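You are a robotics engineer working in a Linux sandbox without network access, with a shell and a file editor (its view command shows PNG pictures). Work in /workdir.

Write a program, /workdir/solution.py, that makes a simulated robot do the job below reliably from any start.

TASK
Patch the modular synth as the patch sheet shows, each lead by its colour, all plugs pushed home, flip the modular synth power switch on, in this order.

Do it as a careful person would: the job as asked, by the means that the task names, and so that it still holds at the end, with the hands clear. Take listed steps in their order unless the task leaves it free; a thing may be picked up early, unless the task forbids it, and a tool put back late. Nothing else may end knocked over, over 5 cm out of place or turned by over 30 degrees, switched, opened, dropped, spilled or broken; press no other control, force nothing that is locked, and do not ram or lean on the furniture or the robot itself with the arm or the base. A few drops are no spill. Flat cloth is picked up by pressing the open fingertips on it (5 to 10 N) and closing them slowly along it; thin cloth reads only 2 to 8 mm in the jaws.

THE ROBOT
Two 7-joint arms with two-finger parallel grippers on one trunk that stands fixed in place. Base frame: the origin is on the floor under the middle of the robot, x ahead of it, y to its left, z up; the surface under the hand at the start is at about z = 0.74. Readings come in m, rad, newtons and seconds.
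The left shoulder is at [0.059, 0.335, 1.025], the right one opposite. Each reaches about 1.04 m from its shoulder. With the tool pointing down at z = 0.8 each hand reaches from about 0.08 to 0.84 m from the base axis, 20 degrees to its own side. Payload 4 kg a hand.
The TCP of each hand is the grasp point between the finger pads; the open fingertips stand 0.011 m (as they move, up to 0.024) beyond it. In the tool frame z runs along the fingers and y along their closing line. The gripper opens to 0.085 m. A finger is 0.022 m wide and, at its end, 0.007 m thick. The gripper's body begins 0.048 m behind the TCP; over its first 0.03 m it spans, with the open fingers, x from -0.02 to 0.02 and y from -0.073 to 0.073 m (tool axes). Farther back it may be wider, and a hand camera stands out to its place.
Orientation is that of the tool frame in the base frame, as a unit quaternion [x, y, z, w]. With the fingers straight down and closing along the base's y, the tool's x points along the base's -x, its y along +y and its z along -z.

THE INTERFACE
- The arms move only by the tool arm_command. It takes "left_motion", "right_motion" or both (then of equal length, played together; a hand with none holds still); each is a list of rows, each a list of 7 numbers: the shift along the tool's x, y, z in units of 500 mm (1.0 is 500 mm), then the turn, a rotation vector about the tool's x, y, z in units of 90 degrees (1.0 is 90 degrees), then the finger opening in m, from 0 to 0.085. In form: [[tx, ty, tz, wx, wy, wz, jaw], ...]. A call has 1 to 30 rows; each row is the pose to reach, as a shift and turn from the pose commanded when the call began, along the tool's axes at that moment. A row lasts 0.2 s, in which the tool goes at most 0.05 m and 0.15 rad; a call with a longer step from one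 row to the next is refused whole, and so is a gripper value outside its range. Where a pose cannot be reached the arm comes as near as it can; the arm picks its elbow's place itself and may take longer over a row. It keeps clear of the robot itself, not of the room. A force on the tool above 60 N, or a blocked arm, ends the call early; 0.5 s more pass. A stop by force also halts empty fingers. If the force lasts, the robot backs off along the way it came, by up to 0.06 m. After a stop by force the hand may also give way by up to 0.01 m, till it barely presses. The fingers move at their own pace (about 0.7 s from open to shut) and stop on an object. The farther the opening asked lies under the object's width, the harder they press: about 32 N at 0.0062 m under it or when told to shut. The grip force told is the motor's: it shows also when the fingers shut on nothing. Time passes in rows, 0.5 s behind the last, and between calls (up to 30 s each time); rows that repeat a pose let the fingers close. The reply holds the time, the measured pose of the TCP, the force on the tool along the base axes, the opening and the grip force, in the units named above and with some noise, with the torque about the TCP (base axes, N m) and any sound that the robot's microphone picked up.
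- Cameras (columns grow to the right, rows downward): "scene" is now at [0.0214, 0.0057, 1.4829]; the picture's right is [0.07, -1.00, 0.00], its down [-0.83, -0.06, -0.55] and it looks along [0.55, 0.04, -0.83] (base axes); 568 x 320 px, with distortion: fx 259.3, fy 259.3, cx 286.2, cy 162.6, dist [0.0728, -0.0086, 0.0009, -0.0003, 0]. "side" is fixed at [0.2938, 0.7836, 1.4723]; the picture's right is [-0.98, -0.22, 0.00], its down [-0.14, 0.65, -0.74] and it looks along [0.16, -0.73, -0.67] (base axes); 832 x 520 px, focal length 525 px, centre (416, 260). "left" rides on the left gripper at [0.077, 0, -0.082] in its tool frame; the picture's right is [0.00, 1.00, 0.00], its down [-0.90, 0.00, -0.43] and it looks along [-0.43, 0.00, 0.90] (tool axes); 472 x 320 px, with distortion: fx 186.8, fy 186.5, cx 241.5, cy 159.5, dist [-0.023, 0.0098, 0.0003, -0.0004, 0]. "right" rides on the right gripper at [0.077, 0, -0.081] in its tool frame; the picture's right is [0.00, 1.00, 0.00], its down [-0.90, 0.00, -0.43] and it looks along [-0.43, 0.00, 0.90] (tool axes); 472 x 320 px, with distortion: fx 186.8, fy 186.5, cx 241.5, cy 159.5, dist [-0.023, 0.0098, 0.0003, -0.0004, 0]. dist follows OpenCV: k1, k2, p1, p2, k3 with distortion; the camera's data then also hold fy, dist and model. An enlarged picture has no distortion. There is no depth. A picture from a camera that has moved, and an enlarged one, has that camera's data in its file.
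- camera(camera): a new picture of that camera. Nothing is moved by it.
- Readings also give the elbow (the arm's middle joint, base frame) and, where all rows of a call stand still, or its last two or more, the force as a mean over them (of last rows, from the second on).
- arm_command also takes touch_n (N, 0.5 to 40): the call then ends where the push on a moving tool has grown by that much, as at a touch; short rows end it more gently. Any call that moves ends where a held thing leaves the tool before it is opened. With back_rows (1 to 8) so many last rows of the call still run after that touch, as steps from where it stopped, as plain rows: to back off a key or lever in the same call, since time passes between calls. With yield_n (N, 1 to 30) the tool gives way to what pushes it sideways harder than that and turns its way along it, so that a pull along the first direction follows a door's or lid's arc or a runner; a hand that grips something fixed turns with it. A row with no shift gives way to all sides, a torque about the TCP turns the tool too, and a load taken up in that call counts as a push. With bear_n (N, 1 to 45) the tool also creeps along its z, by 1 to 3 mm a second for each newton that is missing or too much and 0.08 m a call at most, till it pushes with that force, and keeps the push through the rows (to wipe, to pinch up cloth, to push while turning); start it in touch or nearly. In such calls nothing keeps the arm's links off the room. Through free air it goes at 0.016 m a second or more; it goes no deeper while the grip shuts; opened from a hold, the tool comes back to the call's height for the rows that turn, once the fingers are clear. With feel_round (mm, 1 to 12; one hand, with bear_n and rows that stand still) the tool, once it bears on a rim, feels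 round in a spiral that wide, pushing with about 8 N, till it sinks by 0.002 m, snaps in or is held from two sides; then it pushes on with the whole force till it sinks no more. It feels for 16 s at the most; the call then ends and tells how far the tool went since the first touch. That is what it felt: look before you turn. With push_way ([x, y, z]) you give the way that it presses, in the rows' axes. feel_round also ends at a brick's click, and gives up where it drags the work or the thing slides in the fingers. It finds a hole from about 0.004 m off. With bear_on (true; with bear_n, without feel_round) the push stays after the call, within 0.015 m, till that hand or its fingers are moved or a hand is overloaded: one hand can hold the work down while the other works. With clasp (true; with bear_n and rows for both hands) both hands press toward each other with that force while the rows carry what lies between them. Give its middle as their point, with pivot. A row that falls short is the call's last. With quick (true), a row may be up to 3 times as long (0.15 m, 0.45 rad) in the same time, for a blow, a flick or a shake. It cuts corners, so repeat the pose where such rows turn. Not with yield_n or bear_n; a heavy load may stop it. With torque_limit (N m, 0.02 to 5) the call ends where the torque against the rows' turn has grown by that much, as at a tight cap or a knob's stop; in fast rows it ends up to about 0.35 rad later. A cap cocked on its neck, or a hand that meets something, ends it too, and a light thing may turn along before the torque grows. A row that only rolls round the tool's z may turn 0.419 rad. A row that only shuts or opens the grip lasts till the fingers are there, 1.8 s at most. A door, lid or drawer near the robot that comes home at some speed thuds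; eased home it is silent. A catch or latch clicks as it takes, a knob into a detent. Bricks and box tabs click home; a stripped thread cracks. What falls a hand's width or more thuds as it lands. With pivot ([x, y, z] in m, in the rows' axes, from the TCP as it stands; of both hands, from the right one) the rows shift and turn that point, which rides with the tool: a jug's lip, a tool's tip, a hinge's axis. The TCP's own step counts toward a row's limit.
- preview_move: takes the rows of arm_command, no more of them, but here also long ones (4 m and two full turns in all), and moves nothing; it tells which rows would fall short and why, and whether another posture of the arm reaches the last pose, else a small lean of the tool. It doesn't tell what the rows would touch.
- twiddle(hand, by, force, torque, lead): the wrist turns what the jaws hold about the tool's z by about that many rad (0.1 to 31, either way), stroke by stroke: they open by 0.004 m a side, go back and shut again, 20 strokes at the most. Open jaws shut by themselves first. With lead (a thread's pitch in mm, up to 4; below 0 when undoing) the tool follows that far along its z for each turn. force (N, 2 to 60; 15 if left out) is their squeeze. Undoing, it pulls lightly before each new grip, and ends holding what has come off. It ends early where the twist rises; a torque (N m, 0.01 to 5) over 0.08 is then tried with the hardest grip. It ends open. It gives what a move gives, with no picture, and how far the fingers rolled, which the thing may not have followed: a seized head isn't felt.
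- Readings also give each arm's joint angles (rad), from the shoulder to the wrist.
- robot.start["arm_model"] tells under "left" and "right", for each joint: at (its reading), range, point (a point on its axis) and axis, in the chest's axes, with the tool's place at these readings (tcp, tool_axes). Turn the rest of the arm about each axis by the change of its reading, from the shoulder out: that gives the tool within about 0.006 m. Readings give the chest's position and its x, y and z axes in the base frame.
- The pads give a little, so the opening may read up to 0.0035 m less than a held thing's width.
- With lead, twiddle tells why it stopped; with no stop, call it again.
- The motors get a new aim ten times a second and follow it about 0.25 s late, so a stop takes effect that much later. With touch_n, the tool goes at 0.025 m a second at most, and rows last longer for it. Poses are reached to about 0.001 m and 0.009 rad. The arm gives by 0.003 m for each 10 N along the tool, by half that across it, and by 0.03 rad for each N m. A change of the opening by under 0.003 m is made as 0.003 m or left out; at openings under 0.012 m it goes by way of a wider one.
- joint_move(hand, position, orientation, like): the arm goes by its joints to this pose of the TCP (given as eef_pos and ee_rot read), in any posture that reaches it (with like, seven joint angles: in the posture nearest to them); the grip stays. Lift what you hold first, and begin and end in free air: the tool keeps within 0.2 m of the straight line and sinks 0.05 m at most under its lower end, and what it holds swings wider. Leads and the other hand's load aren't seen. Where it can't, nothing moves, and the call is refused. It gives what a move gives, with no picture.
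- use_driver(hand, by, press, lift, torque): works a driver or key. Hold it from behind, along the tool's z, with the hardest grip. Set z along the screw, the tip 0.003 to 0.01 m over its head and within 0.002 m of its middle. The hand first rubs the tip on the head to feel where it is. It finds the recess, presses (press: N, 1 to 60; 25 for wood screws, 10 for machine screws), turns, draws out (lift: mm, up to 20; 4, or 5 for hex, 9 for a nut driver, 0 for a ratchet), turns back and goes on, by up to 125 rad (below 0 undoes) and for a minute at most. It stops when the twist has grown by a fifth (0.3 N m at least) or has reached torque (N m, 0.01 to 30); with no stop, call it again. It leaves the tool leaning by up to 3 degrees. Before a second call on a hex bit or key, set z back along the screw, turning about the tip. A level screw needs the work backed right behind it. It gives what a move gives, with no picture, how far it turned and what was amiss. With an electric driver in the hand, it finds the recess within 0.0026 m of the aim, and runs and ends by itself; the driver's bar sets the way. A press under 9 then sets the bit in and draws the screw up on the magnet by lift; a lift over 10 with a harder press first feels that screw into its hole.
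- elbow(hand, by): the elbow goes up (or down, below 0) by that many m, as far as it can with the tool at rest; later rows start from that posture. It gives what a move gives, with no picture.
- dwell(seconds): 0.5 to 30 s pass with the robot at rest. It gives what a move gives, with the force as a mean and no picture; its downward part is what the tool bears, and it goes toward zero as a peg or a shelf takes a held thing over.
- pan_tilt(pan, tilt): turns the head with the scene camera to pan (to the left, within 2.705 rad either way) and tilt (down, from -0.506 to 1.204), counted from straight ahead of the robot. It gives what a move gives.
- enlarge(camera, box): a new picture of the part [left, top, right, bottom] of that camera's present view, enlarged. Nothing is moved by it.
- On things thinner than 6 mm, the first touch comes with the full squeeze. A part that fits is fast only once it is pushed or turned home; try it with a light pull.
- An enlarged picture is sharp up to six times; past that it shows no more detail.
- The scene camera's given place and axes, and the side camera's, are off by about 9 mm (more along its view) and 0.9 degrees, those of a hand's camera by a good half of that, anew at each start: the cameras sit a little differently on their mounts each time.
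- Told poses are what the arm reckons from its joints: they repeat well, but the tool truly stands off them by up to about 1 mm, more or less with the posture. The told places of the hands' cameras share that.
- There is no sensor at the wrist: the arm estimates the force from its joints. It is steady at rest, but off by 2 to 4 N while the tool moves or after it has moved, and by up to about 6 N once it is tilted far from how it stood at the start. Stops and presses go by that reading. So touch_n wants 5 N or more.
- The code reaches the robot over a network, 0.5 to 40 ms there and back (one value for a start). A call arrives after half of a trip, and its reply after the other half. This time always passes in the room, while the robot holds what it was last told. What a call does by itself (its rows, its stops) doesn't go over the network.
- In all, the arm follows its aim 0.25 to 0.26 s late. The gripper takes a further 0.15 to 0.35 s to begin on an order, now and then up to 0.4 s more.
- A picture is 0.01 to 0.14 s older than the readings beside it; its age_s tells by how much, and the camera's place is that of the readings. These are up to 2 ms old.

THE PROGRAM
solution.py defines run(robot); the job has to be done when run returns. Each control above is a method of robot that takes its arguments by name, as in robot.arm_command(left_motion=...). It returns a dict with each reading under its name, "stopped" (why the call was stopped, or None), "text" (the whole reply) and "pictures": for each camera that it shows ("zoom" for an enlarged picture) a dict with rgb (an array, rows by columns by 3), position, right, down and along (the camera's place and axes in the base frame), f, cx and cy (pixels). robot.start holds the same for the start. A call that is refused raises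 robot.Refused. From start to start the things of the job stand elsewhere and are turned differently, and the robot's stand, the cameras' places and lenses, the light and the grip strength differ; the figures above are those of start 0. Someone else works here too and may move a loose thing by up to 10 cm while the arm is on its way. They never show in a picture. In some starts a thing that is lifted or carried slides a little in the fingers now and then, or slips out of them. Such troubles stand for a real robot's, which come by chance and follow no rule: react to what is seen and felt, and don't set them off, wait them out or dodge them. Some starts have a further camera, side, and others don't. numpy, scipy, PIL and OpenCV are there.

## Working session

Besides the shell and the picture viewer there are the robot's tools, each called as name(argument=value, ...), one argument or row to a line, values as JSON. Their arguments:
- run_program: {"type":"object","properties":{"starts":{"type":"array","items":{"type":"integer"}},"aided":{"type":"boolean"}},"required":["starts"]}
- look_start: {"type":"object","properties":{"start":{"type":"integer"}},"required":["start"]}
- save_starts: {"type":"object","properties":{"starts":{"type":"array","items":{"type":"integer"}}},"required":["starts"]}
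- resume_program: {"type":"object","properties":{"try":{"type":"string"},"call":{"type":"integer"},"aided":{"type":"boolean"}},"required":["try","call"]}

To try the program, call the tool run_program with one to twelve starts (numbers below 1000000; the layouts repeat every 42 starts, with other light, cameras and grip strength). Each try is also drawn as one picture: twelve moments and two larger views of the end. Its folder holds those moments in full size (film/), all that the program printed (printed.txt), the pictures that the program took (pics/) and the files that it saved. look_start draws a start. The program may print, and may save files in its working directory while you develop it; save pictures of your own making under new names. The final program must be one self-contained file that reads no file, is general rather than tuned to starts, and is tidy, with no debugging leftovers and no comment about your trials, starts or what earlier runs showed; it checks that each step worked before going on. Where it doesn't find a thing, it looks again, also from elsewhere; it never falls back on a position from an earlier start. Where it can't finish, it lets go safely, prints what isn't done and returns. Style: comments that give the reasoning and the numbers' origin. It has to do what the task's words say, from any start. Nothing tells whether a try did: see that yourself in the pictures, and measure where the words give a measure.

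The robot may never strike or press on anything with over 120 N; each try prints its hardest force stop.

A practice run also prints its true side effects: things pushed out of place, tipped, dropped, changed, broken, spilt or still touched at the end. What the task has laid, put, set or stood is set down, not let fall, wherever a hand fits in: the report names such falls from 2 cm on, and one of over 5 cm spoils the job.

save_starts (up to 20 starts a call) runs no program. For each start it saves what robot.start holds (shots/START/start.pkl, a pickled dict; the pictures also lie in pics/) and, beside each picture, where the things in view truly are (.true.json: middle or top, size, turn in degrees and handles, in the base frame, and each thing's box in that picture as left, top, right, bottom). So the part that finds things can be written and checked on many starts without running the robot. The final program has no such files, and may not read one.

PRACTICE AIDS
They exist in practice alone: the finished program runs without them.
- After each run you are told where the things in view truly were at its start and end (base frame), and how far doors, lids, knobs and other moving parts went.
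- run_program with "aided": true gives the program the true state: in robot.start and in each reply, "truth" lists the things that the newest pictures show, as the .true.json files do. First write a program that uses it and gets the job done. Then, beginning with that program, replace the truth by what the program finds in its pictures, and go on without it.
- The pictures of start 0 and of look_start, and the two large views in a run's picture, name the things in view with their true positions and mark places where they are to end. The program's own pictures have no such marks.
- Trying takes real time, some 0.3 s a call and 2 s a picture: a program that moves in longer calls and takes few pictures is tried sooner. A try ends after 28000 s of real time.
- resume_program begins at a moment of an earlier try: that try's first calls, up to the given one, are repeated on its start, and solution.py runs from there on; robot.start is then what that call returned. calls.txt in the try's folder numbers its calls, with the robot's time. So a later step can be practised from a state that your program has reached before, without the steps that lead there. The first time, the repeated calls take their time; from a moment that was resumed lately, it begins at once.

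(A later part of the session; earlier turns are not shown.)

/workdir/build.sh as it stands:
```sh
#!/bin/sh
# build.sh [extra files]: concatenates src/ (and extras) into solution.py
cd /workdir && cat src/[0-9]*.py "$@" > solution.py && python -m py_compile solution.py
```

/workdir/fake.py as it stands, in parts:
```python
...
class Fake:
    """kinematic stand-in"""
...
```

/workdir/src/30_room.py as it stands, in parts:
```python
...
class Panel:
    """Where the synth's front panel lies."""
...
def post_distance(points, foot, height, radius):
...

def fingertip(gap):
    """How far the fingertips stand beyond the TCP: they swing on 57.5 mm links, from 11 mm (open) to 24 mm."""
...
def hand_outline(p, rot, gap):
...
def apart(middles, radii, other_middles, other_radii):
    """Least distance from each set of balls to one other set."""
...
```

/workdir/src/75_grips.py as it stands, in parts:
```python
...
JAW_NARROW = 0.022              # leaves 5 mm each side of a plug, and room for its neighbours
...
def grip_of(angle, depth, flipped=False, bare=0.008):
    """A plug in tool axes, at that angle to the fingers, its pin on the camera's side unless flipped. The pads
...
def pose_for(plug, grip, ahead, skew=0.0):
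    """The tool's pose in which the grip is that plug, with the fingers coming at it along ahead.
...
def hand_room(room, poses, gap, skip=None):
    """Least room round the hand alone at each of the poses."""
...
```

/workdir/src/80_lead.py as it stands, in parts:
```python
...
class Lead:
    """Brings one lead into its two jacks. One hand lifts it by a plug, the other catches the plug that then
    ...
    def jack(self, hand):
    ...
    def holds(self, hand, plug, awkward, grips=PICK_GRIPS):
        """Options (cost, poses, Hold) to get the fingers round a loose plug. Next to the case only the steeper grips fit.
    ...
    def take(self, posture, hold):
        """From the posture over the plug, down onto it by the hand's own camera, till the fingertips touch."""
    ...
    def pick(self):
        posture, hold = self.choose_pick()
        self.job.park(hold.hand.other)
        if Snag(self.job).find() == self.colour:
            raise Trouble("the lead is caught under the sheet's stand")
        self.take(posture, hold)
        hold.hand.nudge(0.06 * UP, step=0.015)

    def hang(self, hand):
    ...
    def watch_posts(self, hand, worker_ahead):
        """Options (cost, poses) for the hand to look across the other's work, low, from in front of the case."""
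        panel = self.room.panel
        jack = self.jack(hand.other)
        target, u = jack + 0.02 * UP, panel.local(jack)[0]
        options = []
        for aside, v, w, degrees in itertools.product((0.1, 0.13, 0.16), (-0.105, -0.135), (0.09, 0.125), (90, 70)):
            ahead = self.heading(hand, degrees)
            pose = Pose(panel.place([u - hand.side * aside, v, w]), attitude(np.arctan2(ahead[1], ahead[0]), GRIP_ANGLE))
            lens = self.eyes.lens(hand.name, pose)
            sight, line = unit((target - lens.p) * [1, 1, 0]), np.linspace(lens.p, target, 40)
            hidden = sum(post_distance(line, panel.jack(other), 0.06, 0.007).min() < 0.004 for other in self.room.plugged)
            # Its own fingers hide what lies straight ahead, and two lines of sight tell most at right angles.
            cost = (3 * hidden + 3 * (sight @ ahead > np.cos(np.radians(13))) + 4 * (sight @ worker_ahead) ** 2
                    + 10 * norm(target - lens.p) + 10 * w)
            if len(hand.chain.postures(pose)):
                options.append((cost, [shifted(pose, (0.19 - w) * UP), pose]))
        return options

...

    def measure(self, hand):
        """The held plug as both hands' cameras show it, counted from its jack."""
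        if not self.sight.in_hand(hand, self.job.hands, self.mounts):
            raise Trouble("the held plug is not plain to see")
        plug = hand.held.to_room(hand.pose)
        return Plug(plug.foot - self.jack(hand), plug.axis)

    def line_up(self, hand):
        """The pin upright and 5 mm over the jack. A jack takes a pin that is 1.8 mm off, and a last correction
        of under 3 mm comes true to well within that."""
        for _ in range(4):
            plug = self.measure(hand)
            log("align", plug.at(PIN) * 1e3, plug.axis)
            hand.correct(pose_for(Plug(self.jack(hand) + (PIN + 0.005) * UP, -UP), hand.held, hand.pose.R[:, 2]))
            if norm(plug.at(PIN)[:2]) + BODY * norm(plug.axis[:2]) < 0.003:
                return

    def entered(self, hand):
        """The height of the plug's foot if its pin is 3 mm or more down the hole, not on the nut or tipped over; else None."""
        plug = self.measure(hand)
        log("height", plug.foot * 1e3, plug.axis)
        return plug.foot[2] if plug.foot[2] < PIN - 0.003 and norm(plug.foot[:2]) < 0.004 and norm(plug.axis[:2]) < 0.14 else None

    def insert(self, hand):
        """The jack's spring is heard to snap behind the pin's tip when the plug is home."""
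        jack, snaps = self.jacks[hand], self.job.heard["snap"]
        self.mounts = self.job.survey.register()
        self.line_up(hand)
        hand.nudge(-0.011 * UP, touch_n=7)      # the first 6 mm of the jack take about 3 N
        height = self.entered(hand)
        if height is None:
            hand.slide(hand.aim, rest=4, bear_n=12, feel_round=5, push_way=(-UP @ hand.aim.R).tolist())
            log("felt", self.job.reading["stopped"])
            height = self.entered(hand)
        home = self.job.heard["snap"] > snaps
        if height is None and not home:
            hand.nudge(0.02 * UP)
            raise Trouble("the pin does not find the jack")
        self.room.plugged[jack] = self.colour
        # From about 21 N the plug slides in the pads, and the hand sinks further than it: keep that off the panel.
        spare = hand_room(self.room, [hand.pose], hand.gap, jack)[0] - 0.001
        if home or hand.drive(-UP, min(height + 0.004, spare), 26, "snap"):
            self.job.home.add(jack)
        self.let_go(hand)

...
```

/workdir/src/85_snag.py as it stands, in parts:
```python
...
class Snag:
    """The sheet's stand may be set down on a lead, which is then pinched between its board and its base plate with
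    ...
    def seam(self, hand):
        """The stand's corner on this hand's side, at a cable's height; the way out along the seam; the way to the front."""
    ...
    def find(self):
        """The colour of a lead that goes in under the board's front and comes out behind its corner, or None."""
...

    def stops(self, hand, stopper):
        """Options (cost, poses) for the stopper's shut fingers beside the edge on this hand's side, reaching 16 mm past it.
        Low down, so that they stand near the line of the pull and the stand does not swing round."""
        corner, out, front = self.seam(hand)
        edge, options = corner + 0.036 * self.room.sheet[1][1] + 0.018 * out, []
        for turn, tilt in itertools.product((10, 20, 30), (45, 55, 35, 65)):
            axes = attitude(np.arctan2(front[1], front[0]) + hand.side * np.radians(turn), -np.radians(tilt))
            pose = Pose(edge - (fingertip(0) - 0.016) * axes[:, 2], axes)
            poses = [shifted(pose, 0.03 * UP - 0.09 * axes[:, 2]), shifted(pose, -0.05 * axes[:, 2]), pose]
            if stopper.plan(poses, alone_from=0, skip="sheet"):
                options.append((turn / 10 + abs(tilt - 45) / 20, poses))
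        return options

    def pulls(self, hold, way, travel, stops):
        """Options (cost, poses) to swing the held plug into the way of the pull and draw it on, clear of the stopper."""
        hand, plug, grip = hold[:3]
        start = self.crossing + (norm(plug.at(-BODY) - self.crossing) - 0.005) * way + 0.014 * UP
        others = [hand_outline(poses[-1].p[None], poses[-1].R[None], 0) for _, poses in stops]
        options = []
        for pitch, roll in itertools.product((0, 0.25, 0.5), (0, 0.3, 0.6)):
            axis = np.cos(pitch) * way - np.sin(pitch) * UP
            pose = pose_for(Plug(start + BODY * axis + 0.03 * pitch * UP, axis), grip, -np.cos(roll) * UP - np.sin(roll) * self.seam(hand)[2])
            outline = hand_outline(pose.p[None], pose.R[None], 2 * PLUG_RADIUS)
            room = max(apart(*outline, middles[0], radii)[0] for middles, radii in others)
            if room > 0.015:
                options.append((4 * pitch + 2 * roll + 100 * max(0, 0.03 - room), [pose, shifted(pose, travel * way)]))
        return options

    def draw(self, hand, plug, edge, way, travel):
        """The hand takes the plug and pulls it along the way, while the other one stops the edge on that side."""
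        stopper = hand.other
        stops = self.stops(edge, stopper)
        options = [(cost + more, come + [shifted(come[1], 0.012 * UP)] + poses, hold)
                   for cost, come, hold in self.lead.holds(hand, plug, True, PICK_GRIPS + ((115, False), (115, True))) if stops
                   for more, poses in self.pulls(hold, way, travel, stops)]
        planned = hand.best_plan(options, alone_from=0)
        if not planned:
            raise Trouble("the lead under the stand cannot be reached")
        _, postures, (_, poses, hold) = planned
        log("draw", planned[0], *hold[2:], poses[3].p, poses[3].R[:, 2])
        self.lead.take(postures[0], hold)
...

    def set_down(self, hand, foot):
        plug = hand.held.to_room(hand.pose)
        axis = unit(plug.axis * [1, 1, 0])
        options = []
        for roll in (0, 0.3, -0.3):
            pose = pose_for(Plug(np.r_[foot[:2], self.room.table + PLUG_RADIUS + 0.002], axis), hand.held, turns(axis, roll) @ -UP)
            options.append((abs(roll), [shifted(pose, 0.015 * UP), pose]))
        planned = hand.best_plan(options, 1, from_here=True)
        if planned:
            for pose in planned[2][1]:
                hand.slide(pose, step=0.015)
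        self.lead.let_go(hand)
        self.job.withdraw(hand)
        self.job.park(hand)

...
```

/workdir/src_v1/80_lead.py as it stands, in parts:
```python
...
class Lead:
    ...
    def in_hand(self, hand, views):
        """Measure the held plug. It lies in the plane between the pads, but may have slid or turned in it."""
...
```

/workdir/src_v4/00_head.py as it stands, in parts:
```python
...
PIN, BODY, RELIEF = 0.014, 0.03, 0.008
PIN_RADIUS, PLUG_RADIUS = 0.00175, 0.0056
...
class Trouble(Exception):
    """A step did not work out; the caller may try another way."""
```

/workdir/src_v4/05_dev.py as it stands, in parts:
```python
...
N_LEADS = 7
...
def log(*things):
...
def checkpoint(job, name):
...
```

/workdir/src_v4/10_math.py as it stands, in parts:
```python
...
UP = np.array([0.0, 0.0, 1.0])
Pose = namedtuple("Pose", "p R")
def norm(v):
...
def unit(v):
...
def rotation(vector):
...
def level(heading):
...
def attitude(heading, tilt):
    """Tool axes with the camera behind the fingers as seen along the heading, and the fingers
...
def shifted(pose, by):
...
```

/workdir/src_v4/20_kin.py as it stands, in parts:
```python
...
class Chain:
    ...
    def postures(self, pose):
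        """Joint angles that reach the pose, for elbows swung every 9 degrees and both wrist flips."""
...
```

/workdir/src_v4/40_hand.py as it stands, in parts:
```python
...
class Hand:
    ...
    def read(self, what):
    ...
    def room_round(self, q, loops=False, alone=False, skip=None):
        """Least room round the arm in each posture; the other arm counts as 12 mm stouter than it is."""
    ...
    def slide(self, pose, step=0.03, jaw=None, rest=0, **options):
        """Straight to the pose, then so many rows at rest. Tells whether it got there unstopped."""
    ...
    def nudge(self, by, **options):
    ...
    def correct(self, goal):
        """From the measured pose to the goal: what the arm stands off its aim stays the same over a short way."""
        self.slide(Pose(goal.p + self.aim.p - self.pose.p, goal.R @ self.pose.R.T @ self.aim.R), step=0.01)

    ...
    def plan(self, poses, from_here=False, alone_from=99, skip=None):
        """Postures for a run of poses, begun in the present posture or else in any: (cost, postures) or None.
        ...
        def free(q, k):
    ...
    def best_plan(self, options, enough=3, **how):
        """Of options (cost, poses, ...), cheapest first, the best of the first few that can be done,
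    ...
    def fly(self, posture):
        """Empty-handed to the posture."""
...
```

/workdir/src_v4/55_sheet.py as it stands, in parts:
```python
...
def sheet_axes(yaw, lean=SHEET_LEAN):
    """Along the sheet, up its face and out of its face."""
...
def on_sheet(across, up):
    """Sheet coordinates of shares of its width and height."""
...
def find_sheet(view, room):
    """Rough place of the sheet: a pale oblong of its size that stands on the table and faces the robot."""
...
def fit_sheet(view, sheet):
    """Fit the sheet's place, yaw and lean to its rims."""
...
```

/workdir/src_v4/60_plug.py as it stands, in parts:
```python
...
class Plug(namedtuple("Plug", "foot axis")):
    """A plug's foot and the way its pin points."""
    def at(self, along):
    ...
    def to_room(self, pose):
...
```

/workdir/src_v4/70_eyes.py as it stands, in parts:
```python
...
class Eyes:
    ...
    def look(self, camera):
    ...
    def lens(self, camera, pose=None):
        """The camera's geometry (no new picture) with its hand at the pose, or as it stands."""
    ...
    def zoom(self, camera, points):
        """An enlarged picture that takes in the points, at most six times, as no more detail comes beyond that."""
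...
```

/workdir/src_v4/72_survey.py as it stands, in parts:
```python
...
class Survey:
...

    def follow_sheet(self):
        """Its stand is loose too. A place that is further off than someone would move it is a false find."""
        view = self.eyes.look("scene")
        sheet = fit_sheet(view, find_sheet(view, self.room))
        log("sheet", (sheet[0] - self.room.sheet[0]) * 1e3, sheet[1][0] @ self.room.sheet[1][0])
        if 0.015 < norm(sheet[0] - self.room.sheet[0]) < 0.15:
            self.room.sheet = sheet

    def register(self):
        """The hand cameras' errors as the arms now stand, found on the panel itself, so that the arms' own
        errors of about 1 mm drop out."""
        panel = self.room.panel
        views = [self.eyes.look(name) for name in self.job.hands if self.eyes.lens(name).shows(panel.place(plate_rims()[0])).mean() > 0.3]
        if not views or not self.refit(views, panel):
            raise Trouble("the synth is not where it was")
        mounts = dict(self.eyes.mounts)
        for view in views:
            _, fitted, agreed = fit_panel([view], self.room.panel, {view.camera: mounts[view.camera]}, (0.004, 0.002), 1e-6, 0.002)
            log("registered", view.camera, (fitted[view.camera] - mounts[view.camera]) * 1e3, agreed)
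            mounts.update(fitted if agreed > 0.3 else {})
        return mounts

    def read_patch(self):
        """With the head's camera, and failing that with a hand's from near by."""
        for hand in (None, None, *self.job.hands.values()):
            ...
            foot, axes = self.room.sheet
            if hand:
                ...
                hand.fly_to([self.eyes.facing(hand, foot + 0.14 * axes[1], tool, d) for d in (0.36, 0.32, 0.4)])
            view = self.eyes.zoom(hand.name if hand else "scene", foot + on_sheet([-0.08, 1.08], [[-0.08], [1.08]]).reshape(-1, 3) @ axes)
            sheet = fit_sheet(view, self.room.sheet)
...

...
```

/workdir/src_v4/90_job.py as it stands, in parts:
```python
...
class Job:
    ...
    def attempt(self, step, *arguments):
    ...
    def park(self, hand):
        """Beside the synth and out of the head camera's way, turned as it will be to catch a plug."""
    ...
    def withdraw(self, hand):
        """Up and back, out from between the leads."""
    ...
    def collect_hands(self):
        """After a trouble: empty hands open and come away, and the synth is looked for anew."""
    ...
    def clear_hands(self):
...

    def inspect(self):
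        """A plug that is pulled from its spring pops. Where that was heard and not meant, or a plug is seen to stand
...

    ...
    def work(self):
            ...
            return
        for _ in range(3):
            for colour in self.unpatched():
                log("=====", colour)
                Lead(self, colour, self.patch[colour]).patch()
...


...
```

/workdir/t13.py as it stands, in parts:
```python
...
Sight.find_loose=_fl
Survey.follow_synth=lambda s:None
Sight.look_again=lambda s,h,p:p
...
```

```bash
cd /workdir && export OMP_NUM_THREADS=1 && cat > t47.py <<'EOF'
from fake import *
import re
D={3:(.032,(.037,.04),20,.23),38:(.047,(.035,.022),10,.22)}
for s,(d,(a,b),ang,tail) in D.items():
    l=[l for l in open(f'runs/024_start{s}/log.txt')]
    N=lambda t:[float(x) for x in re.findall(r'-?\d+\.\d*(?:e[-+]?\d+)?',t)]
    c=N([x for x in l if 'corner' in x][0]); corner=np.array(c[:3]); along=np.array(c[3:6]); p=N([x for x in l if 'calibrated' in x][0])
    F=Fake(s); j=Job(F); j.room.panel=Panel(p[:3],p[3]); yaw=np.arctan2(along[0],-along[1])
    foot=corner+.2085*along+.009*level(yaw); foot[2]=j.room.table+.005; j.room.sheet=(foot,sheet_axes(yaw))
    j.clear_hands()
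    S=Snag(j); h=S.hand=j.hands['left']; corner,out,front=S.seam(h); S.crossing=corner-d*out; S.lead=Lead(j,'pink',[(4,2),(5,0)])
    axis=np.cos(np.radians(ang))*out-np.sin(np.radians(ang))*front
    plug=Plug(corner+a*out-b*front+.0036*UP+BODY*axis,axis)
    print('==',s)
    stops=[]
    for up,turn,tilt,roll in itertools.product((.036,.06),(0,15,30,45),(35,45,55,65),(0,90,-90)):
        edge=corner+up*j.room.sheet[1][1]+.016*out
        axes = attitude(np.arctan2(front[1], front[0]) + np.radians(turn), -np.radians(tilt))@rotation([0,0,np.radians(roll)])
        pose = Pose(edge - (fingertip(0) - 0.016) * axes[:, 2], axes)
        q=h.other.chain.postures(pose)
        if len(q) and hand_room(j.room,[pose],0,'sheet')[0]>.01 and h.other.room_round(q,alone=True,skip='sheet').max()>.002: stops.append(((up,turn,tilt,roll),pose))
    print(len(stops))
    res={}
    for (deg,fl),bear,pitch,roll in itertools.product(((90,False),(90,True),(115,False),(115,True)),(0,.25,.5),(0,.25,.5),(0,.3,.6)):
        grip=grip_of(np.radians(deg),PLUG_RADIUS-.001,fl); way=np.cos(bear)*out-np.sin(bear)*front
        start = S.crossing + (norm(plug.at(-BODY) - S.crossing) - 0.005) * way + 0.014 * UP
        ax = np.cos(pitch) * way - np.sin(pitch) * UP
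        pose = pose_for(Plug(start + BODY * ax + 0.03 * pitch * UP, ax), grip, -np.cos(roll) * UP - np.sin(roll) * front)
        if not len(h.chain.postures(pose)) or not len(h.chain.postures(shifted(pose,.08*way+.08*out))): continue
        o=hand_outline(pose.p[None], pose.R[None], 2 * PLUG_RADIUS)
        for k,sp in stops:
            m,r=hand_outline(sp.p[None],sp.R[None],0)
            res.setdefault((deg,bear,k[0],k[3]),[]).append((round(apart(*o,m[0],r)[0]*1e3),fl,pitch,roll,k[1:3]))
    for k,v in sorted(res.items()): print(k,max(v))
EOF
python t47.py
```

```text
== 3
22
(90, 0, 0.036, -90) (17, False, 0.5, 0.6, (45, 55))
(90, 0, 0.036, 0) (14, False, 0.5, 0.6, (30, 65))
(90, 0, 0.036, 90) (17, True, 0.5, 0.6, (45, 55))
(90, 0, 0.06, -90) (24, False, 0.25, 0.3, (45, 65))
(90, 0, 0.06, 0) (17, False, 0.5, 0.6, (30, 65))
(90, 0, 0.06, 90) (25, False, 0.5, 0.6, (45, 65))
(90, 0.25, 0.036, -90) (10, True, 0.5, 0.6, (30, 55))
(90, 0.25, 0.036, 0) (10, True, 0.5, 0.6, (30, 55))
(90, 0.25, 0.036, 90) (10, True, 0.5, 0.6, (30, 55))
(90, 0.25, 0.06, -90) (15, False, 0.5, 0.6, (45, 55))
(90, 0.25, 0.06, 0) (12, True, 0.5, 0.6, (30, 65))
(90, 0.25, 0.06, 90) (15, True, 0.5, 0.6, (45, 55))
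(115, 0, 0.036, -90) (21, True, 0.25, 0.6, (45, 55))
(115, 0, 0.036, 0) (21, True, 0.25, 0.6, (30, 65))
(115, 0, 0.036, 90) (24, True, 0.25, 0.6, (30, 55))
(115, 0, 0.06, -90) (30, True, 0.25, 0.6, (45, 65))
(115, 0, 0.06, 0) (29, True, 0.25, 0.6, (30, 65))
(115, 0, 0.06, 90) (31, False, 0.25, 0.6, (30, 65))
== 38
34
(90, 0, 0.036, -90) (9, False, 0.5, 0.6, (45, 55))
(90, 0, 0.036, 0) (6, False, 0.5, 0.3, (30, 45))
(90, 0, 0.036, 90) (9, True, 0.5, 0.6, (45, 55))
(90, 0, 0.06, -90) (18, False, 0.25, 0.3, (45, 65))
(90, 0, 0.06, 0) (15, False, 0.5, 0, (30, 65))
(90, 0, 0.06, 90) (18, True, 0.5, 0.6, (45, 65))
(90, 0.25, 0.036, -90) (1, True, 0.5, 0.6, (45, 45))
(90, 0.25, 0.036, 0) (1, True, 0.5, 0.6, (30, 55))
(90, 0.25, 0.036, 90) (3, False, 0.5, 0.6, (15, 55))
(90, 0.25, 0.06, -90) (6, True, 0.25, 0.6, (45, 65))
(90, 0.25, 0.06, 0) (5, False, 0.25, 0.6, (30, 65))
(90, 0.25, 0.06, 90) (6, False, 0.5, 0.6, (45, 45))
(90, 0.5, 0.036, -90) (4, False, 0.25, 0.6, (15, 55))
(90, 0.5, 0.036, 0) (1, False, 0.25, 0.6, (15, 55))
(90, 0.5, 0.036, 90) (4, False, 0.25, 0.6, (15, 55))
(90, 0.5, 0.06, -90) (5, True, 0.5, 0.6, (15, 65))
(90, 0.5, 0.06, 0) (3, True, 0.5, 0.6, (30, 65))
(90, 0.5, 0.06, 90) (5, True, 0.5, 0.6, (30, 65))
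(115, 0, 0.036, -90) (18, False, 0.5, 0.6, (30, 55))
(115, 0, 0.036, 0) (15, True, 0.5, 0.6, (30, 55))
(115, 0, 0.036, 90) (18, True, 0.5, 0.6, (30, 55))
(115, 0, 0.06, -90) (24, True, 0.5, 0.6, (45, 65))
(115, 0, 0.06, 0) (23, True, 0.5, 0.6, (30, 65))
(115, 0, 0.06, 90) (25, True, 0.5, 0.6, (30, 65))
(115, 0.25, 0.036, -90) (9, True, 0.5, 0.6, (15, 55))
(115, 0.25, 0.036, 0) (8, True, 0.5, 0.6, (30, 45))
(115, 0.25, 0.036, 90) (9, True, 0.5, 0.6, (15, 55))
(115, 0.25, 0.06, -90) (12, False, 0.5, 0.6, (30, 45))
(115, 0.25, 0.06, 0) (10, True, 0.5, 0.6, (15, 65))
(115, 0.25, 0.06, 90) (12, True, 0.5, 0.6, (30, 45))
(115, 0.5, 0.036, -90) (9, True, 0, 0.6, (45, 55))
(115, 0.5, 0.036, 0) (7, True, 0, 0.6, (30, 65))
(115, 0.5, 0.036, 90) (9, True, 0, 0.6, (45, 55))
(115, 0.5, 0.06, -90) (8, False, 0, 0.6, (15, 55))
(115, 0.5, 0.06, 0) (6, True, 0, 0.6, (30, 65))
(115, 0.5, 0.06, 90) (8, True, 0, 0.6, (30, 65))
```

```bash
cd /workdir && export OMP_NUM_THREADS=1 && python - <<'EOF'
s=open('src/85_snag.py').read()
a=s.index("    def stops(self"); b=s.index("    def set_down")
new='''    def stops(self, hand, stopper):
        """Options (cost, poses) for the stopper's shut fingers beside the edge on this hand's side, reaching 16 mm past it.
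        Low down is best: there they stand near the line of the pull and the stand does not swing round."""
        corner, out, front = self.seam(hand)
        options = []
        for up, turn, tilt in itertools.product((0.036, 0.06), (30, 15), (45, 55, 35, 65)):
            axes = attitude(np.arctan2(front[1], front[0]) + hand.side * np.radians(turn), -np.radians(tilt))
            pose = Pose(corner + up * self.room.sheet[1][1] + 0.018 * out - (fingertip(0) - 0.016) * axes[:, 2], axes)
            poses = [shifted(pose, 0.03 * UP - 0.09 * axes[:, 2]), shifted(pose, -0.05 * axes[:, 2]), pose]
            planned = stopper.plan(poses, alone_from=0, skip="sheet")
            if planned:
                options.append((60 * up + 0.3 * planned[0], poses))
        return options

    def pulls(self, hold, way, travel, stops):
        """Options (cost, poses, the stopper's poses) to swing the held plug into the way of the pull and draw it on."""
        hand, plug, grip = hold[:3]
        start = self.crossing + (norm(plug.at(-BODY) - self.crossing) - 0.005) * way + 0.014 * UP
        options = []
        for pitch, roll in itertools.product((0, 0.25, 0.5), (0, 0.3, 0.6)):
            axis = np.cos(pitch) * way - np.sin(pitch) * UP
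            pose = pose_for(Plug(start + BODY * axis + 0.03 * pitch * UP, axis), grip, -np.cos(roll) * UP - np.sin(roll) * self.seam(hand)[2])
            middles, radii = hand_outline(pose.p[None], pose.R[None], 2 * PLUG_RADIUS)
            for cost, poses in stops:
                room = apart(*hand_outline(poses[-1].p[None], poses[-1].R[None], 0), middles[0], radii)[0]
                if room > 0.012:
                    options.append((cost + 4 * pitch + 2 * roll + 200 * max(0, 0.025 - room), [pose, shifted(pose, travel * way)], poses))
        return sorted(options, key=lambda option: option[0])[:2 * len(stops)]

    def draw(self, hand, plug, edge, way, travel):
        """The hand takes the plug and pulls it along the way, while the other one stops the edge on that side."""
        stopper = hand.other
        stops = self.stops(edge, stopper)
        options = [(cost + more, come + [shifted(come[1], 0.012 * UP)] + poses, hold, stop)
                   for cost, come, hold in self.lead.holds(hand, plug, True, PICK_GRIPS + ((115, False), (115, True)))
                   for more, poses, stop in self.pulls(hold, way, travel, stops)]
        planned = hand.best_plan(options, alone_from=0)
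        if not planned:
            raise Trouble("the lead under the stand cannot be reached")
        _, postures, (_, poses, hold, stop) = planned
        log("draw", planned[0], *hold[2:], poses[3].p, poses[3].R[:, 2], stop[2].p, stop[2].R[:, 2])
        self.lead.take(postures[0], hold)
        hand.nudge(0.012 * UP)
        hand.slide(poses[3], step=0.01)
        planned = stopper.plan(stop, alone_from=1, skip="sheet")
        if not planned:
            raise Trouble("the stand cannot be held")
        stopper.fly(planned[1][0])
        stopper.grip(0)
        for pose in stop[1:]:
            stopper.slide(pose, step=0.015)
        checkpoint(self.job, "held")  #DEV
        unloaded, pulls = hand.force, []
        while len(pulls) * 0.012 < travel:
            hand.nudge(0.012 * way, step=0.004, rest=2)
            pulls.append((unloaded - hand.force) @ way)
            log("pull", len(pulls), pulls[-1], hand.gap, stopper.force, (stopper.pose.p - stop[2].p) * 1e3)
            if pulls[-1] > 24 or len(pulls) > 4 and max(pulls[-4:]) < 4:
                break
        hand.nudge(-0.002 * max(pulls[-1], 0) * way)
        for pose in stop[1::-1]:
            stopper.slide(pose)
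        self.job.withdraw(stopper)
        stopper.grip(JAW_NARROW)
        self.job.park(stopper)

'''
s=s[:a]+new+s[b:]
open('src/85_snag.py','w').write(s)
EOF
python t46.py | grep -v "pull \|gap\|touch"
```

```text
== 3 [0.8764 0.2704 0.7456]
[23s c0 f0] draw 17.5289 Plug(foot=array([0.019 , 0.    , 0.0199]), axis=array([1., 0., 0.])) [ 0.2612 -0.1383 -0.9553] 0 0.022 [0.8173 0.2738 0.7794] [ 0.5439 -0.4799 -0.6884] [0.831  0.2253 0.7766] [ 0.8397  0.3409 -0.4226]
1.1563799381256104
== 8 [0.7841 0.299  0.7449]
[23s c0 f0] draw 3.7273 Plug(foot=array([0.0163, 0.    , 0.0321]), axis=array([0.9063, 0.    , 0.4226])) [-0. -0. -1.] 0 0.022 [0.6963 0.2705 0.7776] [-0.0725  0.4164 -0.9063] [0.7339 0.1231 0.7783] [ 0.5241  0.4746 -0.7071]
1.6337571144104004
== 19 [0.7598 0.2004 0.7445]
[23s c0 f0] draw 3.4706 Plug(foot=array([0.0163, 0.    , 0.0321]), axis=array([0.9063, 0.    , 0.4226])) [-0. -0. -1.] 0 0.022 [0.6381 0.1831 0.7772] [-0.0486  0.4198 -0.9063] [0.6682 0.0109 0.7779] [ 0.6465  0.2863 -0.7071]
1.9397501945495605
== 23 [0.8017 0.3218 0.7446]
[23s c0 f0] draw 9.8103 Plug(foot=array([0.0163, 0.    , 0.0169]), axis=array([ 0.9063,  0.    , -0.4226])) [-0. -0. -1.] -0.3 0.0286 [0.7295 0.3173 0.7773] [ 0.0216 -0.4221 -0.9063] [0.7446 0.1968 0.778 ] [ 0.5777  0.4078 -0.7071]
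1.4999723434448242
== 38 [0.7289 0.3811 0.7468]
[23s c0 f0] draw 8.5113 Plug(foot=array([0.0163, 0.    , 0.0169]), axis=array([ 0.9063,  0.    , -0.4226])) [-0. -0. -1.] 0 0.022 [0.7    0.3699 0.7785] [ 0.2821 -0.4131 -0.8659] [0.729  0.3307 0.7986] [ 0.7489  0.5104 -0.4226]
1.5462346076965332
```

```bash
cd /workdir && export OMP_NUM_THREADS=1 && python - <<'EOF'
def sub(f,a,b,n=1):
    s=open(f).read(); assert s.count(a)>=1,(f,a); open(f,'w').write(s.replace(a,b) if n==0 else s.replace(a,b,n))
open('/workdir/ed.py','w').write('''def sub(f,a,b):
    f='/workdir/src/'+f; s=open(f).read(); assert s.count(a)==1,(f,s.count(a),a); open(f,'w').write(s.replace(a,b))
def between_(f,a,b,new):
    f='/workdir/src/'+f; s=open(f).read(); i=s.index(a); j=s.index(b,i) if b else len(s); open(f,'w').write(s[:i]+new+s[j:])
''')
from ed import *
between_('72_survey.py','    def follow_sheet','    def register','''    def zoom_on_sheet(self, camera, sheet):
        return self.eyes.zoom(camera, sheet[0] + on_sheet([-0.08, 1.08], [[-0.08], [1.08]]).reshape(-1, 3) @ sheet[1])

    def follow_sheet(self):
        """Its stand is loose too. A place that is further off than someone would move it is a false find."""
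        sheet = find_sheet(self.eyes.look("scene"), self.room)
        sheet = fit_sheet(self.zoom_on_sheet("scene", sheet), sheet)
        log("sheet", (sheet[0] - self.room.sheet[0]) * 1e3, np.degrees(np.arcsin(np.cross(self.room.sheet[1][0], sheet[1][0])[2])))
        if norm(sheet[0] - self.room.sheet[0]) < 0.15:
            self.room.sheet = sheet

''')
sub('72_survey.py','''self.eyes.zoom(hand.name if hand else "scene", foot + on_sheet([-0.08, 1.08], [[-0.08], [1.08]]).reshape(-1, 3) @ axes)''','''self.zoom_on_sheet(hand.name if hand else "scene", self.room.sheet)''')
sub('90_job.py','''    def inspect(self):''','''    def free_leads(self):
        """Best before any lead is plugged, as the arms reach low across the synth for this. Tells whether all lie free."""
        for turn in range(4):
            self.clear_hands()
            self.survey.follow_sheet()
            snag = Snag(self)
            if not snag.find():
                return True
            if turn < 3 and not self.attempt(snag.free):
                for hand in self.hands.values():
                    hand.held = None
                self.collect_hands()
        return False

    def inspect(self):''')
sub('90_job.py','''            return
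        for _ in range(3):
            for colour''','''            return
          self.attempt(self.free_leads)
          if not N_LEADS: return  #DEV
        for _ in range(3):
            for colour''')
sub('80_lead.py','''        if Snag(self.job).find() == self.colour:
            raise Trouble("the lead is caught under the sheet's stand")
''','''        if Snag(self.job).find() == self.colour:
            self.job.troubles += 2
            self.job.free_leads()
            raise Trouble("the lead was caught under the sheet's stand")
''')
# measure / entered
between_('80_lead.py','    def measure(self, hand):','    def insert(self, hand):','''    def measure(self, hand):
        """Whether the hands' cameras show the held plug plainly, and that plug counted from its jack."""
        plain = self.sight.in_hand(hand, self.job.hands, self.mounts)
        plug = hand.held.to_room(hand.pose)
        return plain, Plug(plug.foot - self.jack(hand), plug.axis)

    def line_up(self, hand):
        """The pin upright and 5 mm over the jack. A jack takes a pin that is 1.8 mm off, and a last correction
        of under 3 mm comes true to well within that. If other views of the plug have not helped, feel has to do."""
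        for turn in range(4):
            plain, plug = self.measure(hand)
            log("align", plain, plug.at(PIN) * 1e3, plug.axis)
            if not (plain or turn or self.job.troubles > 2):
                raise Trouble("the held plug is not plain to see")
            if not hand.correct(pose_for(Plug(self.jack(hand) + (PIN + 0.005) * UP, -UP), hand.held, hand.pose.R[:, 2])):
                hand.nudge(0.015 * UP)
                raise Trouble("the hand is hindered over the jack")
            if norm(plug.at(PIN)[:2]) + BODY * norm(plug.axis[:2]) < 0.003:
                return

    def entered(self, hand):
        """The height of the plug's foot if its pin is 3 mm or more down the hole, not on the nut or tipped over; else None."""
        plug = self.measure(hand)[1]
        log("height", plug.foot * 1e3, plug.axis)
        return plug.foot[2] if plug.foot[2] < PIN - 0.003 and norm(plug.foot[:2]) < 0.004 and norm(plug.axis[:2]) < 0.14 else None

''')
sub('40_hand.py','''        self.slide(Pose(goal.p + self.aim.p - self.pose.p, goal.R @ self.pose.R.T @ self.aim.R), step=0.01)''',
'''        return self.slide(Pose(goal.p + self.aim.p - self.pose.p, goal.R @ self.pose.R.T @ self.aim.R), step=0.01, touch_n=20)''')
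between_('80_lead.py','            sight, line = unit((target','            if len(hand.chain.postures(pose)):','''            sight, lines = unit((target - lens.p) * [1, 1, 0]), np.linspace(lens.p, target + [[-0.02], [0], [0.02]] * UP, 40, axis=1)[:, 8:]
            behind_plugs = sum(post_distance(lines[1], panel.jack(other), 0.06, 0.007).min() < 0.004 for other in self.room.plugged)
            middles, radii = hand_outline(pose.p[None], pose.R[None], JAW_NARROW)
            behind_fingers = (apart(lines, np.zeros(32), middles[0], radii) < 0.005).sum()
            # Two lines of sight tell most at right angles; a little more to the plug's front, the worker's fingers hide less.
            cost = 3 * behind_plugs + 1.5 * behind_fingers + 4 * (sight @ worker_ahead + 0.35) ** 2 + 10 * norm(target - lens.p) + 10 * w
''')
EOF
grep -n "hidden\|sight @" src/80_lead.py; cat sm.py; python sm.py 023_start11 | cut -c1-150 | grep -n -B6 -A6 "TROUBLE" | head -90
```

```text
235:            cost = 3 * behind_plugs + 1.5 * behind_fingers + 4 * (sight @ worker_ahead + 0.35) ** 2 + 10 * norm(target - lens.p) + 10 * w
import sys,re,os
# sm.py RUN [pattern] : condensed log
run=sys.argv[1]; f=f'runs/{run}/log.txt'
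L=open(f if os.path.exists(f) else f'runs/{run}/printed.txt').read().split('\n')
out='';push=[]
for l in L:
    w=l.split()
    if len(w)<4: continue
    k=w[3]; nums=[float(x) for x in re.findall(r'-?\d+\.?\d*(?:e-?\d+)?',l.split(']',1)[-1])]
    if push and k not in('push','HEARD'): out+=f' F{max(push,key=abs):.0f}/{len(push)}'; push=[]
    if k=='=====': out+=f'\n{w[4]:6} {w[0][1:]} {w[1]}:'
    elif k=='pick': out+=f' pick{w[4][0].upper()}{round(__import__("math").degrees(__import__("math").acos(min(1,nums[-1]))))}'+('p' if 'True' in l else '')+('' if 'skew 0 ' in l else 's')
    elif k=='catch': out+=' catch'
    elif k=='let': out+=' SWAP'
    elif k in('bring','second'): out+=f' |{w[4][0].upper()}'; push=[]
    elif k=='align': out+=f' a{(nums[0]**2+nums[1]**2)**.5:.1f}'
    elif k=='height': out+=f' h{nums[2]:.1f}'
    elif k=='push': push.append(nums[3])
    elif k=='felt': out+=' FELT'
    elif k=='shoulder': out+=' SHOULDER'
    elif k=='HEARD': out+='*' if 'snap' in l else ' HEARD'+l.split('HEARD')[1]
    elif k=='TROUBLE': out+=f' !{w[1]}{w[2]}'+l.split('TROUBLE')[1][:32]
    elif k.isupper(): out+=' '+l.split(']',1)[1][:60]
print(run+out)
```

```bash
cd /workdir && for s in 0 11 20 29; do python sm.py 023_start$s | cut -c1-420; done; ls runs | tail -20
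```

```text
023_start0
green  73s c38: pickL40 catch |L a0.9 h8.7* F12/4 |R a2.6 a0.9 h8.7* F8/4
blue   174s c131: pickL90 !c162f12] the dangling plug is not to be  !c171f13] the dangling plug is not to be  !c180f14] the dangling plug is not to be  catch SWAP catch |R a3.6 a0.2 h9.8* F17/5 |L a0.2 h8.7* F14/5
purple 342s c285: pickL40 catch |R a3.5 a0.7 h9.0* F7/4 |L a14.5 a1.0 h9.3* F15/6
red    453s c385: pickR90 catch SWAP catch |R a5.9 a7.0 a7.8 a9.5 h27.8 FELT h9.5 !c489f60] the pin does not find the jack |R a12.7  STOPPED stopped in row 6 (right hand): the force on the too a6.5 a7.9 a8.2 h26.1 FELT h9.3 !c521f68] the pin does not find the jack |R a7.3 a1.1 a0.1 h6.8 FELT h1.3* F10/1 |L a8.0 a0.9 h9.7* F18/6
pink   677s c583: pickL40 catch |R a0.8 h8.3* F16/5 |L a1.4 a0.8 h10.2* F22/8
orange 794s c682: pickR40 catch |R a0.1 h8.6* F10/4 |L a0.3 h8.2* F18/7
yellow 903s c776: pickL40 catch |L a1.3 h10.2 F24/8 SHOULDER* F23/5 |R a3.0 a0.5 h9.5* F12/5 HEARD : click F-3/3  LAMP ['scene', 'left', 'right'] [np.float32(1.3681319), np.  END True Counter({'snap': 14, 'click': 1})
023_start11
green  74s c38: pickL90 catch SWAP catch |L a1.4 h9.1* F16/5 |R a0.9 h9.1* F15/5
blue   203s c157: pickL90 catch SWAP catch |R a0.3 h9.5* F17/6 |L a3.2 a0.6 h7.5* F11/4
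purple 344s c282: pickL90p catch SWAP catch |R a1.0 h8.5 FELT h2.6* F18/4 |L a2.3 h8.9* F21/7
red    492s c405: pickR40 catch |R a1.5 h9.0* F8/4 |L a1.9 h12.5 FELT h12.0 !c495f58] the pin does not find the jack |L a1.8 a0.4 h18.7 FELT h22.3 !c519f62] the pin does not find the jack |L a9.1 a0.6 h12.2 FELT h4.5* F16/4
pink   686s c549: !c549f66] the left hand has no clear way !c555f66] the left hand has no clear way pickL40 !c588f73] the plug is not where it was pickL40 catch !c651f86] the hands cannot trade heights !c656f88] the hands cannot trade heights !c661f90] the hands cannot trade heights !c666f92] the hands cannot trade heights
orange 844s c679: pickR40 catch |R a1.0 h9.2* F11/4 |L a1.0 h11.7 FELT h11.6 !c772f105] the pin does not find the jack |L a1.4 h11.4 FELT h11.4 !c791f108] the pin does not find the jack |L a0.7 h13.3 FELT h21.6 !c810f111] the pin does not find the jack |L a1.4 h23.0 FELT h22.6 !c829f114] the pin does not find the jack |L a0.9 h22.7 FELT h22.6 !c848f117] the pin does not find the jack |L a1.0 h22.7 FELT h26.1 !c867f12
yellow 1136s c896: pickL40 catch |L a1.5 h9.5* F21/5 |R a2.8 a0.2 h10.0* F19/6
pink   1269s c1010: pickL40 catch |R a1.6 h9.8* F11/4 |L a13.0 a6.0 a1.6 h8.2 FELT h7.7 !c1099f148] the pin does not find the jack |L a3.5 a7.1 a3.1 a0.4 h7.3 F28/6 SHOULDER F49/13 !c1159f153] the plug does not go home SHOULDER* F14/5
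orange 1471s c1189: HEARD : pop F-12/3 catch !c1229f161] the dangling plug is not to be  catch |R a0.4 h8.5* F10/4 |L a0.7 h9.2* F12/5 HEARD : click F2/3  LAMP ['scene', 'left', 'right'] [np.float32(1.3804348), np.  END True Counter({'snap': 15, 'pop': 1, 'click': 1})
023_start20
green  97s c44: pickL40 catch |L a2.0 h10.1* F23/8 |R a1.2 h11.6 FELT h4.7* F16/5
blue   199s c138: pickR40 catch |R a2.2 h10.2* F18/7 |L a1.4 h9.6* F18/5
purple 313s c234: pickL40ps catch |R a3.4 a0.6 h9.9* F13/5 |L a1.1 a0.5 h9.8* F17/7
red    425s c336: pickR90 catch SWAP catch |R a1.0 h10.4* F16/6 |L a0.8 h10.1* F18/6
pink   560s c458: pickL90 catch SWAP catch SWAP catch |R a0.8 h8.5* F8/4 |L a2.8 a1.0 h8.8* F9/4
orange 729s c609: pickR40s catch |R a11.7 a0.4 h9.6 F30/11 HEARD : thud  STOPPED stopped (left hand): the held thing left the tool;  !c693f80] the left arm was stopped (stopp pickR40 catch |R a3.4 a0.4 h10.4* F18/7 |L a1.1 h8.1 F32/10 HEARD : pop F-13/3 catch |R a1.6 h9.7* F20/7 |L a0.6 h10.0* F19/7
yellow 1071s c901: pickL40 catch |L a0.5 h12.7 FELT h5.6* F21/6 |R a1.8 h8.6* F15/6  STRUCK (3, 0) 0.0159
green  1218s c1016: SHOULDER F47/18  STRUCK (5, 0) 0.0061
pink   1270s c1059: SHOULDER F49/16 HEARD : click F-3/3  LAMP ['scene', 'left', 'right'] [np.float32(1.3711048), np.  END True Counter({'snap': 15, 'pop': 1, 'click': 1})
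023_start29
green  81s c41: pickL40 catch |L a1.0 h9.6* F23/7 |R a1.1 h8.5* F10/4
blue   179s c132: pickL90 catch SWAP catch |R a1.6 a0.8 h10.2* F20/7 |L a0.2 h11.4 FELT h3.4* F25/4
purple 338s c261: pickL40ps catch |R a1.0 h9.2* F10/5 |L a2.0 h9.4* F10/4
red    456s c355: pickR40 catch |R a0.1 h9.1* F6/4 |L a3.1 a0.2 h9.5* F14/5
pink   565s c455: pickL40 catch !c511f56] the dangling plug is not to be  catch |R a1.0 h8.9* F10/4 |L a0.5 a3.4 a0.8 h10.5* F24/8
orange 716s c587: pickR40 catch SWAP catch |R a2.1 a1.8 h8.8* F6/4 |L a0.4 h11.4 FELT h3.3* F10/3
yellow 866s c716: pickL40 catch |L a3.2 a0.5 h9.4* F9/4 |R a1.0 h8.9* F9/5 HEARD : click F2/4  LAMP ['scene', 'left', 'right'] [np.float32(1.2959183), np.  END True Counter({'snap': 14, 'click': 1})
023_start20
023_start29
023_start3
023_start8
024_start11
024_start19
024_start23
024_start3
024_start38
024_start8
025_start23
025_start8
026_start23
027_start23
028_start23
029_start23
030_start23
031_start23
032_start23
033_start23
```

```bash
cd /workdir && export OMP_NUM_THREADS=1 && echo "N_LEADS = 0" > n0.py && ./build.sh n0.py && sed -i 's/^Survey.follow_synth=lambda s:None/Survey.follow_synth=lambda s:None\nSnag.find=lambda s:None/' t13.py && timeout 500 python t13.py q 0 11 20
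```

```text
0 [ 0.51 -0.05] sim 487 calls 323 cpu 26 short 0 swap 1 nowatch 0 skew 0 pinned 0 tr  
11 [0.47 0.01] sim 496 calls 335 cpu 29 short 0 swap 2 nowatch 0 skew 0 pinned 0 tr  
20 [ 0.61 -0.06] sim 457 calls 308 cpu 26 short 0 swap 1 nowatch 0 skew 0 pinned 0 tr  
```

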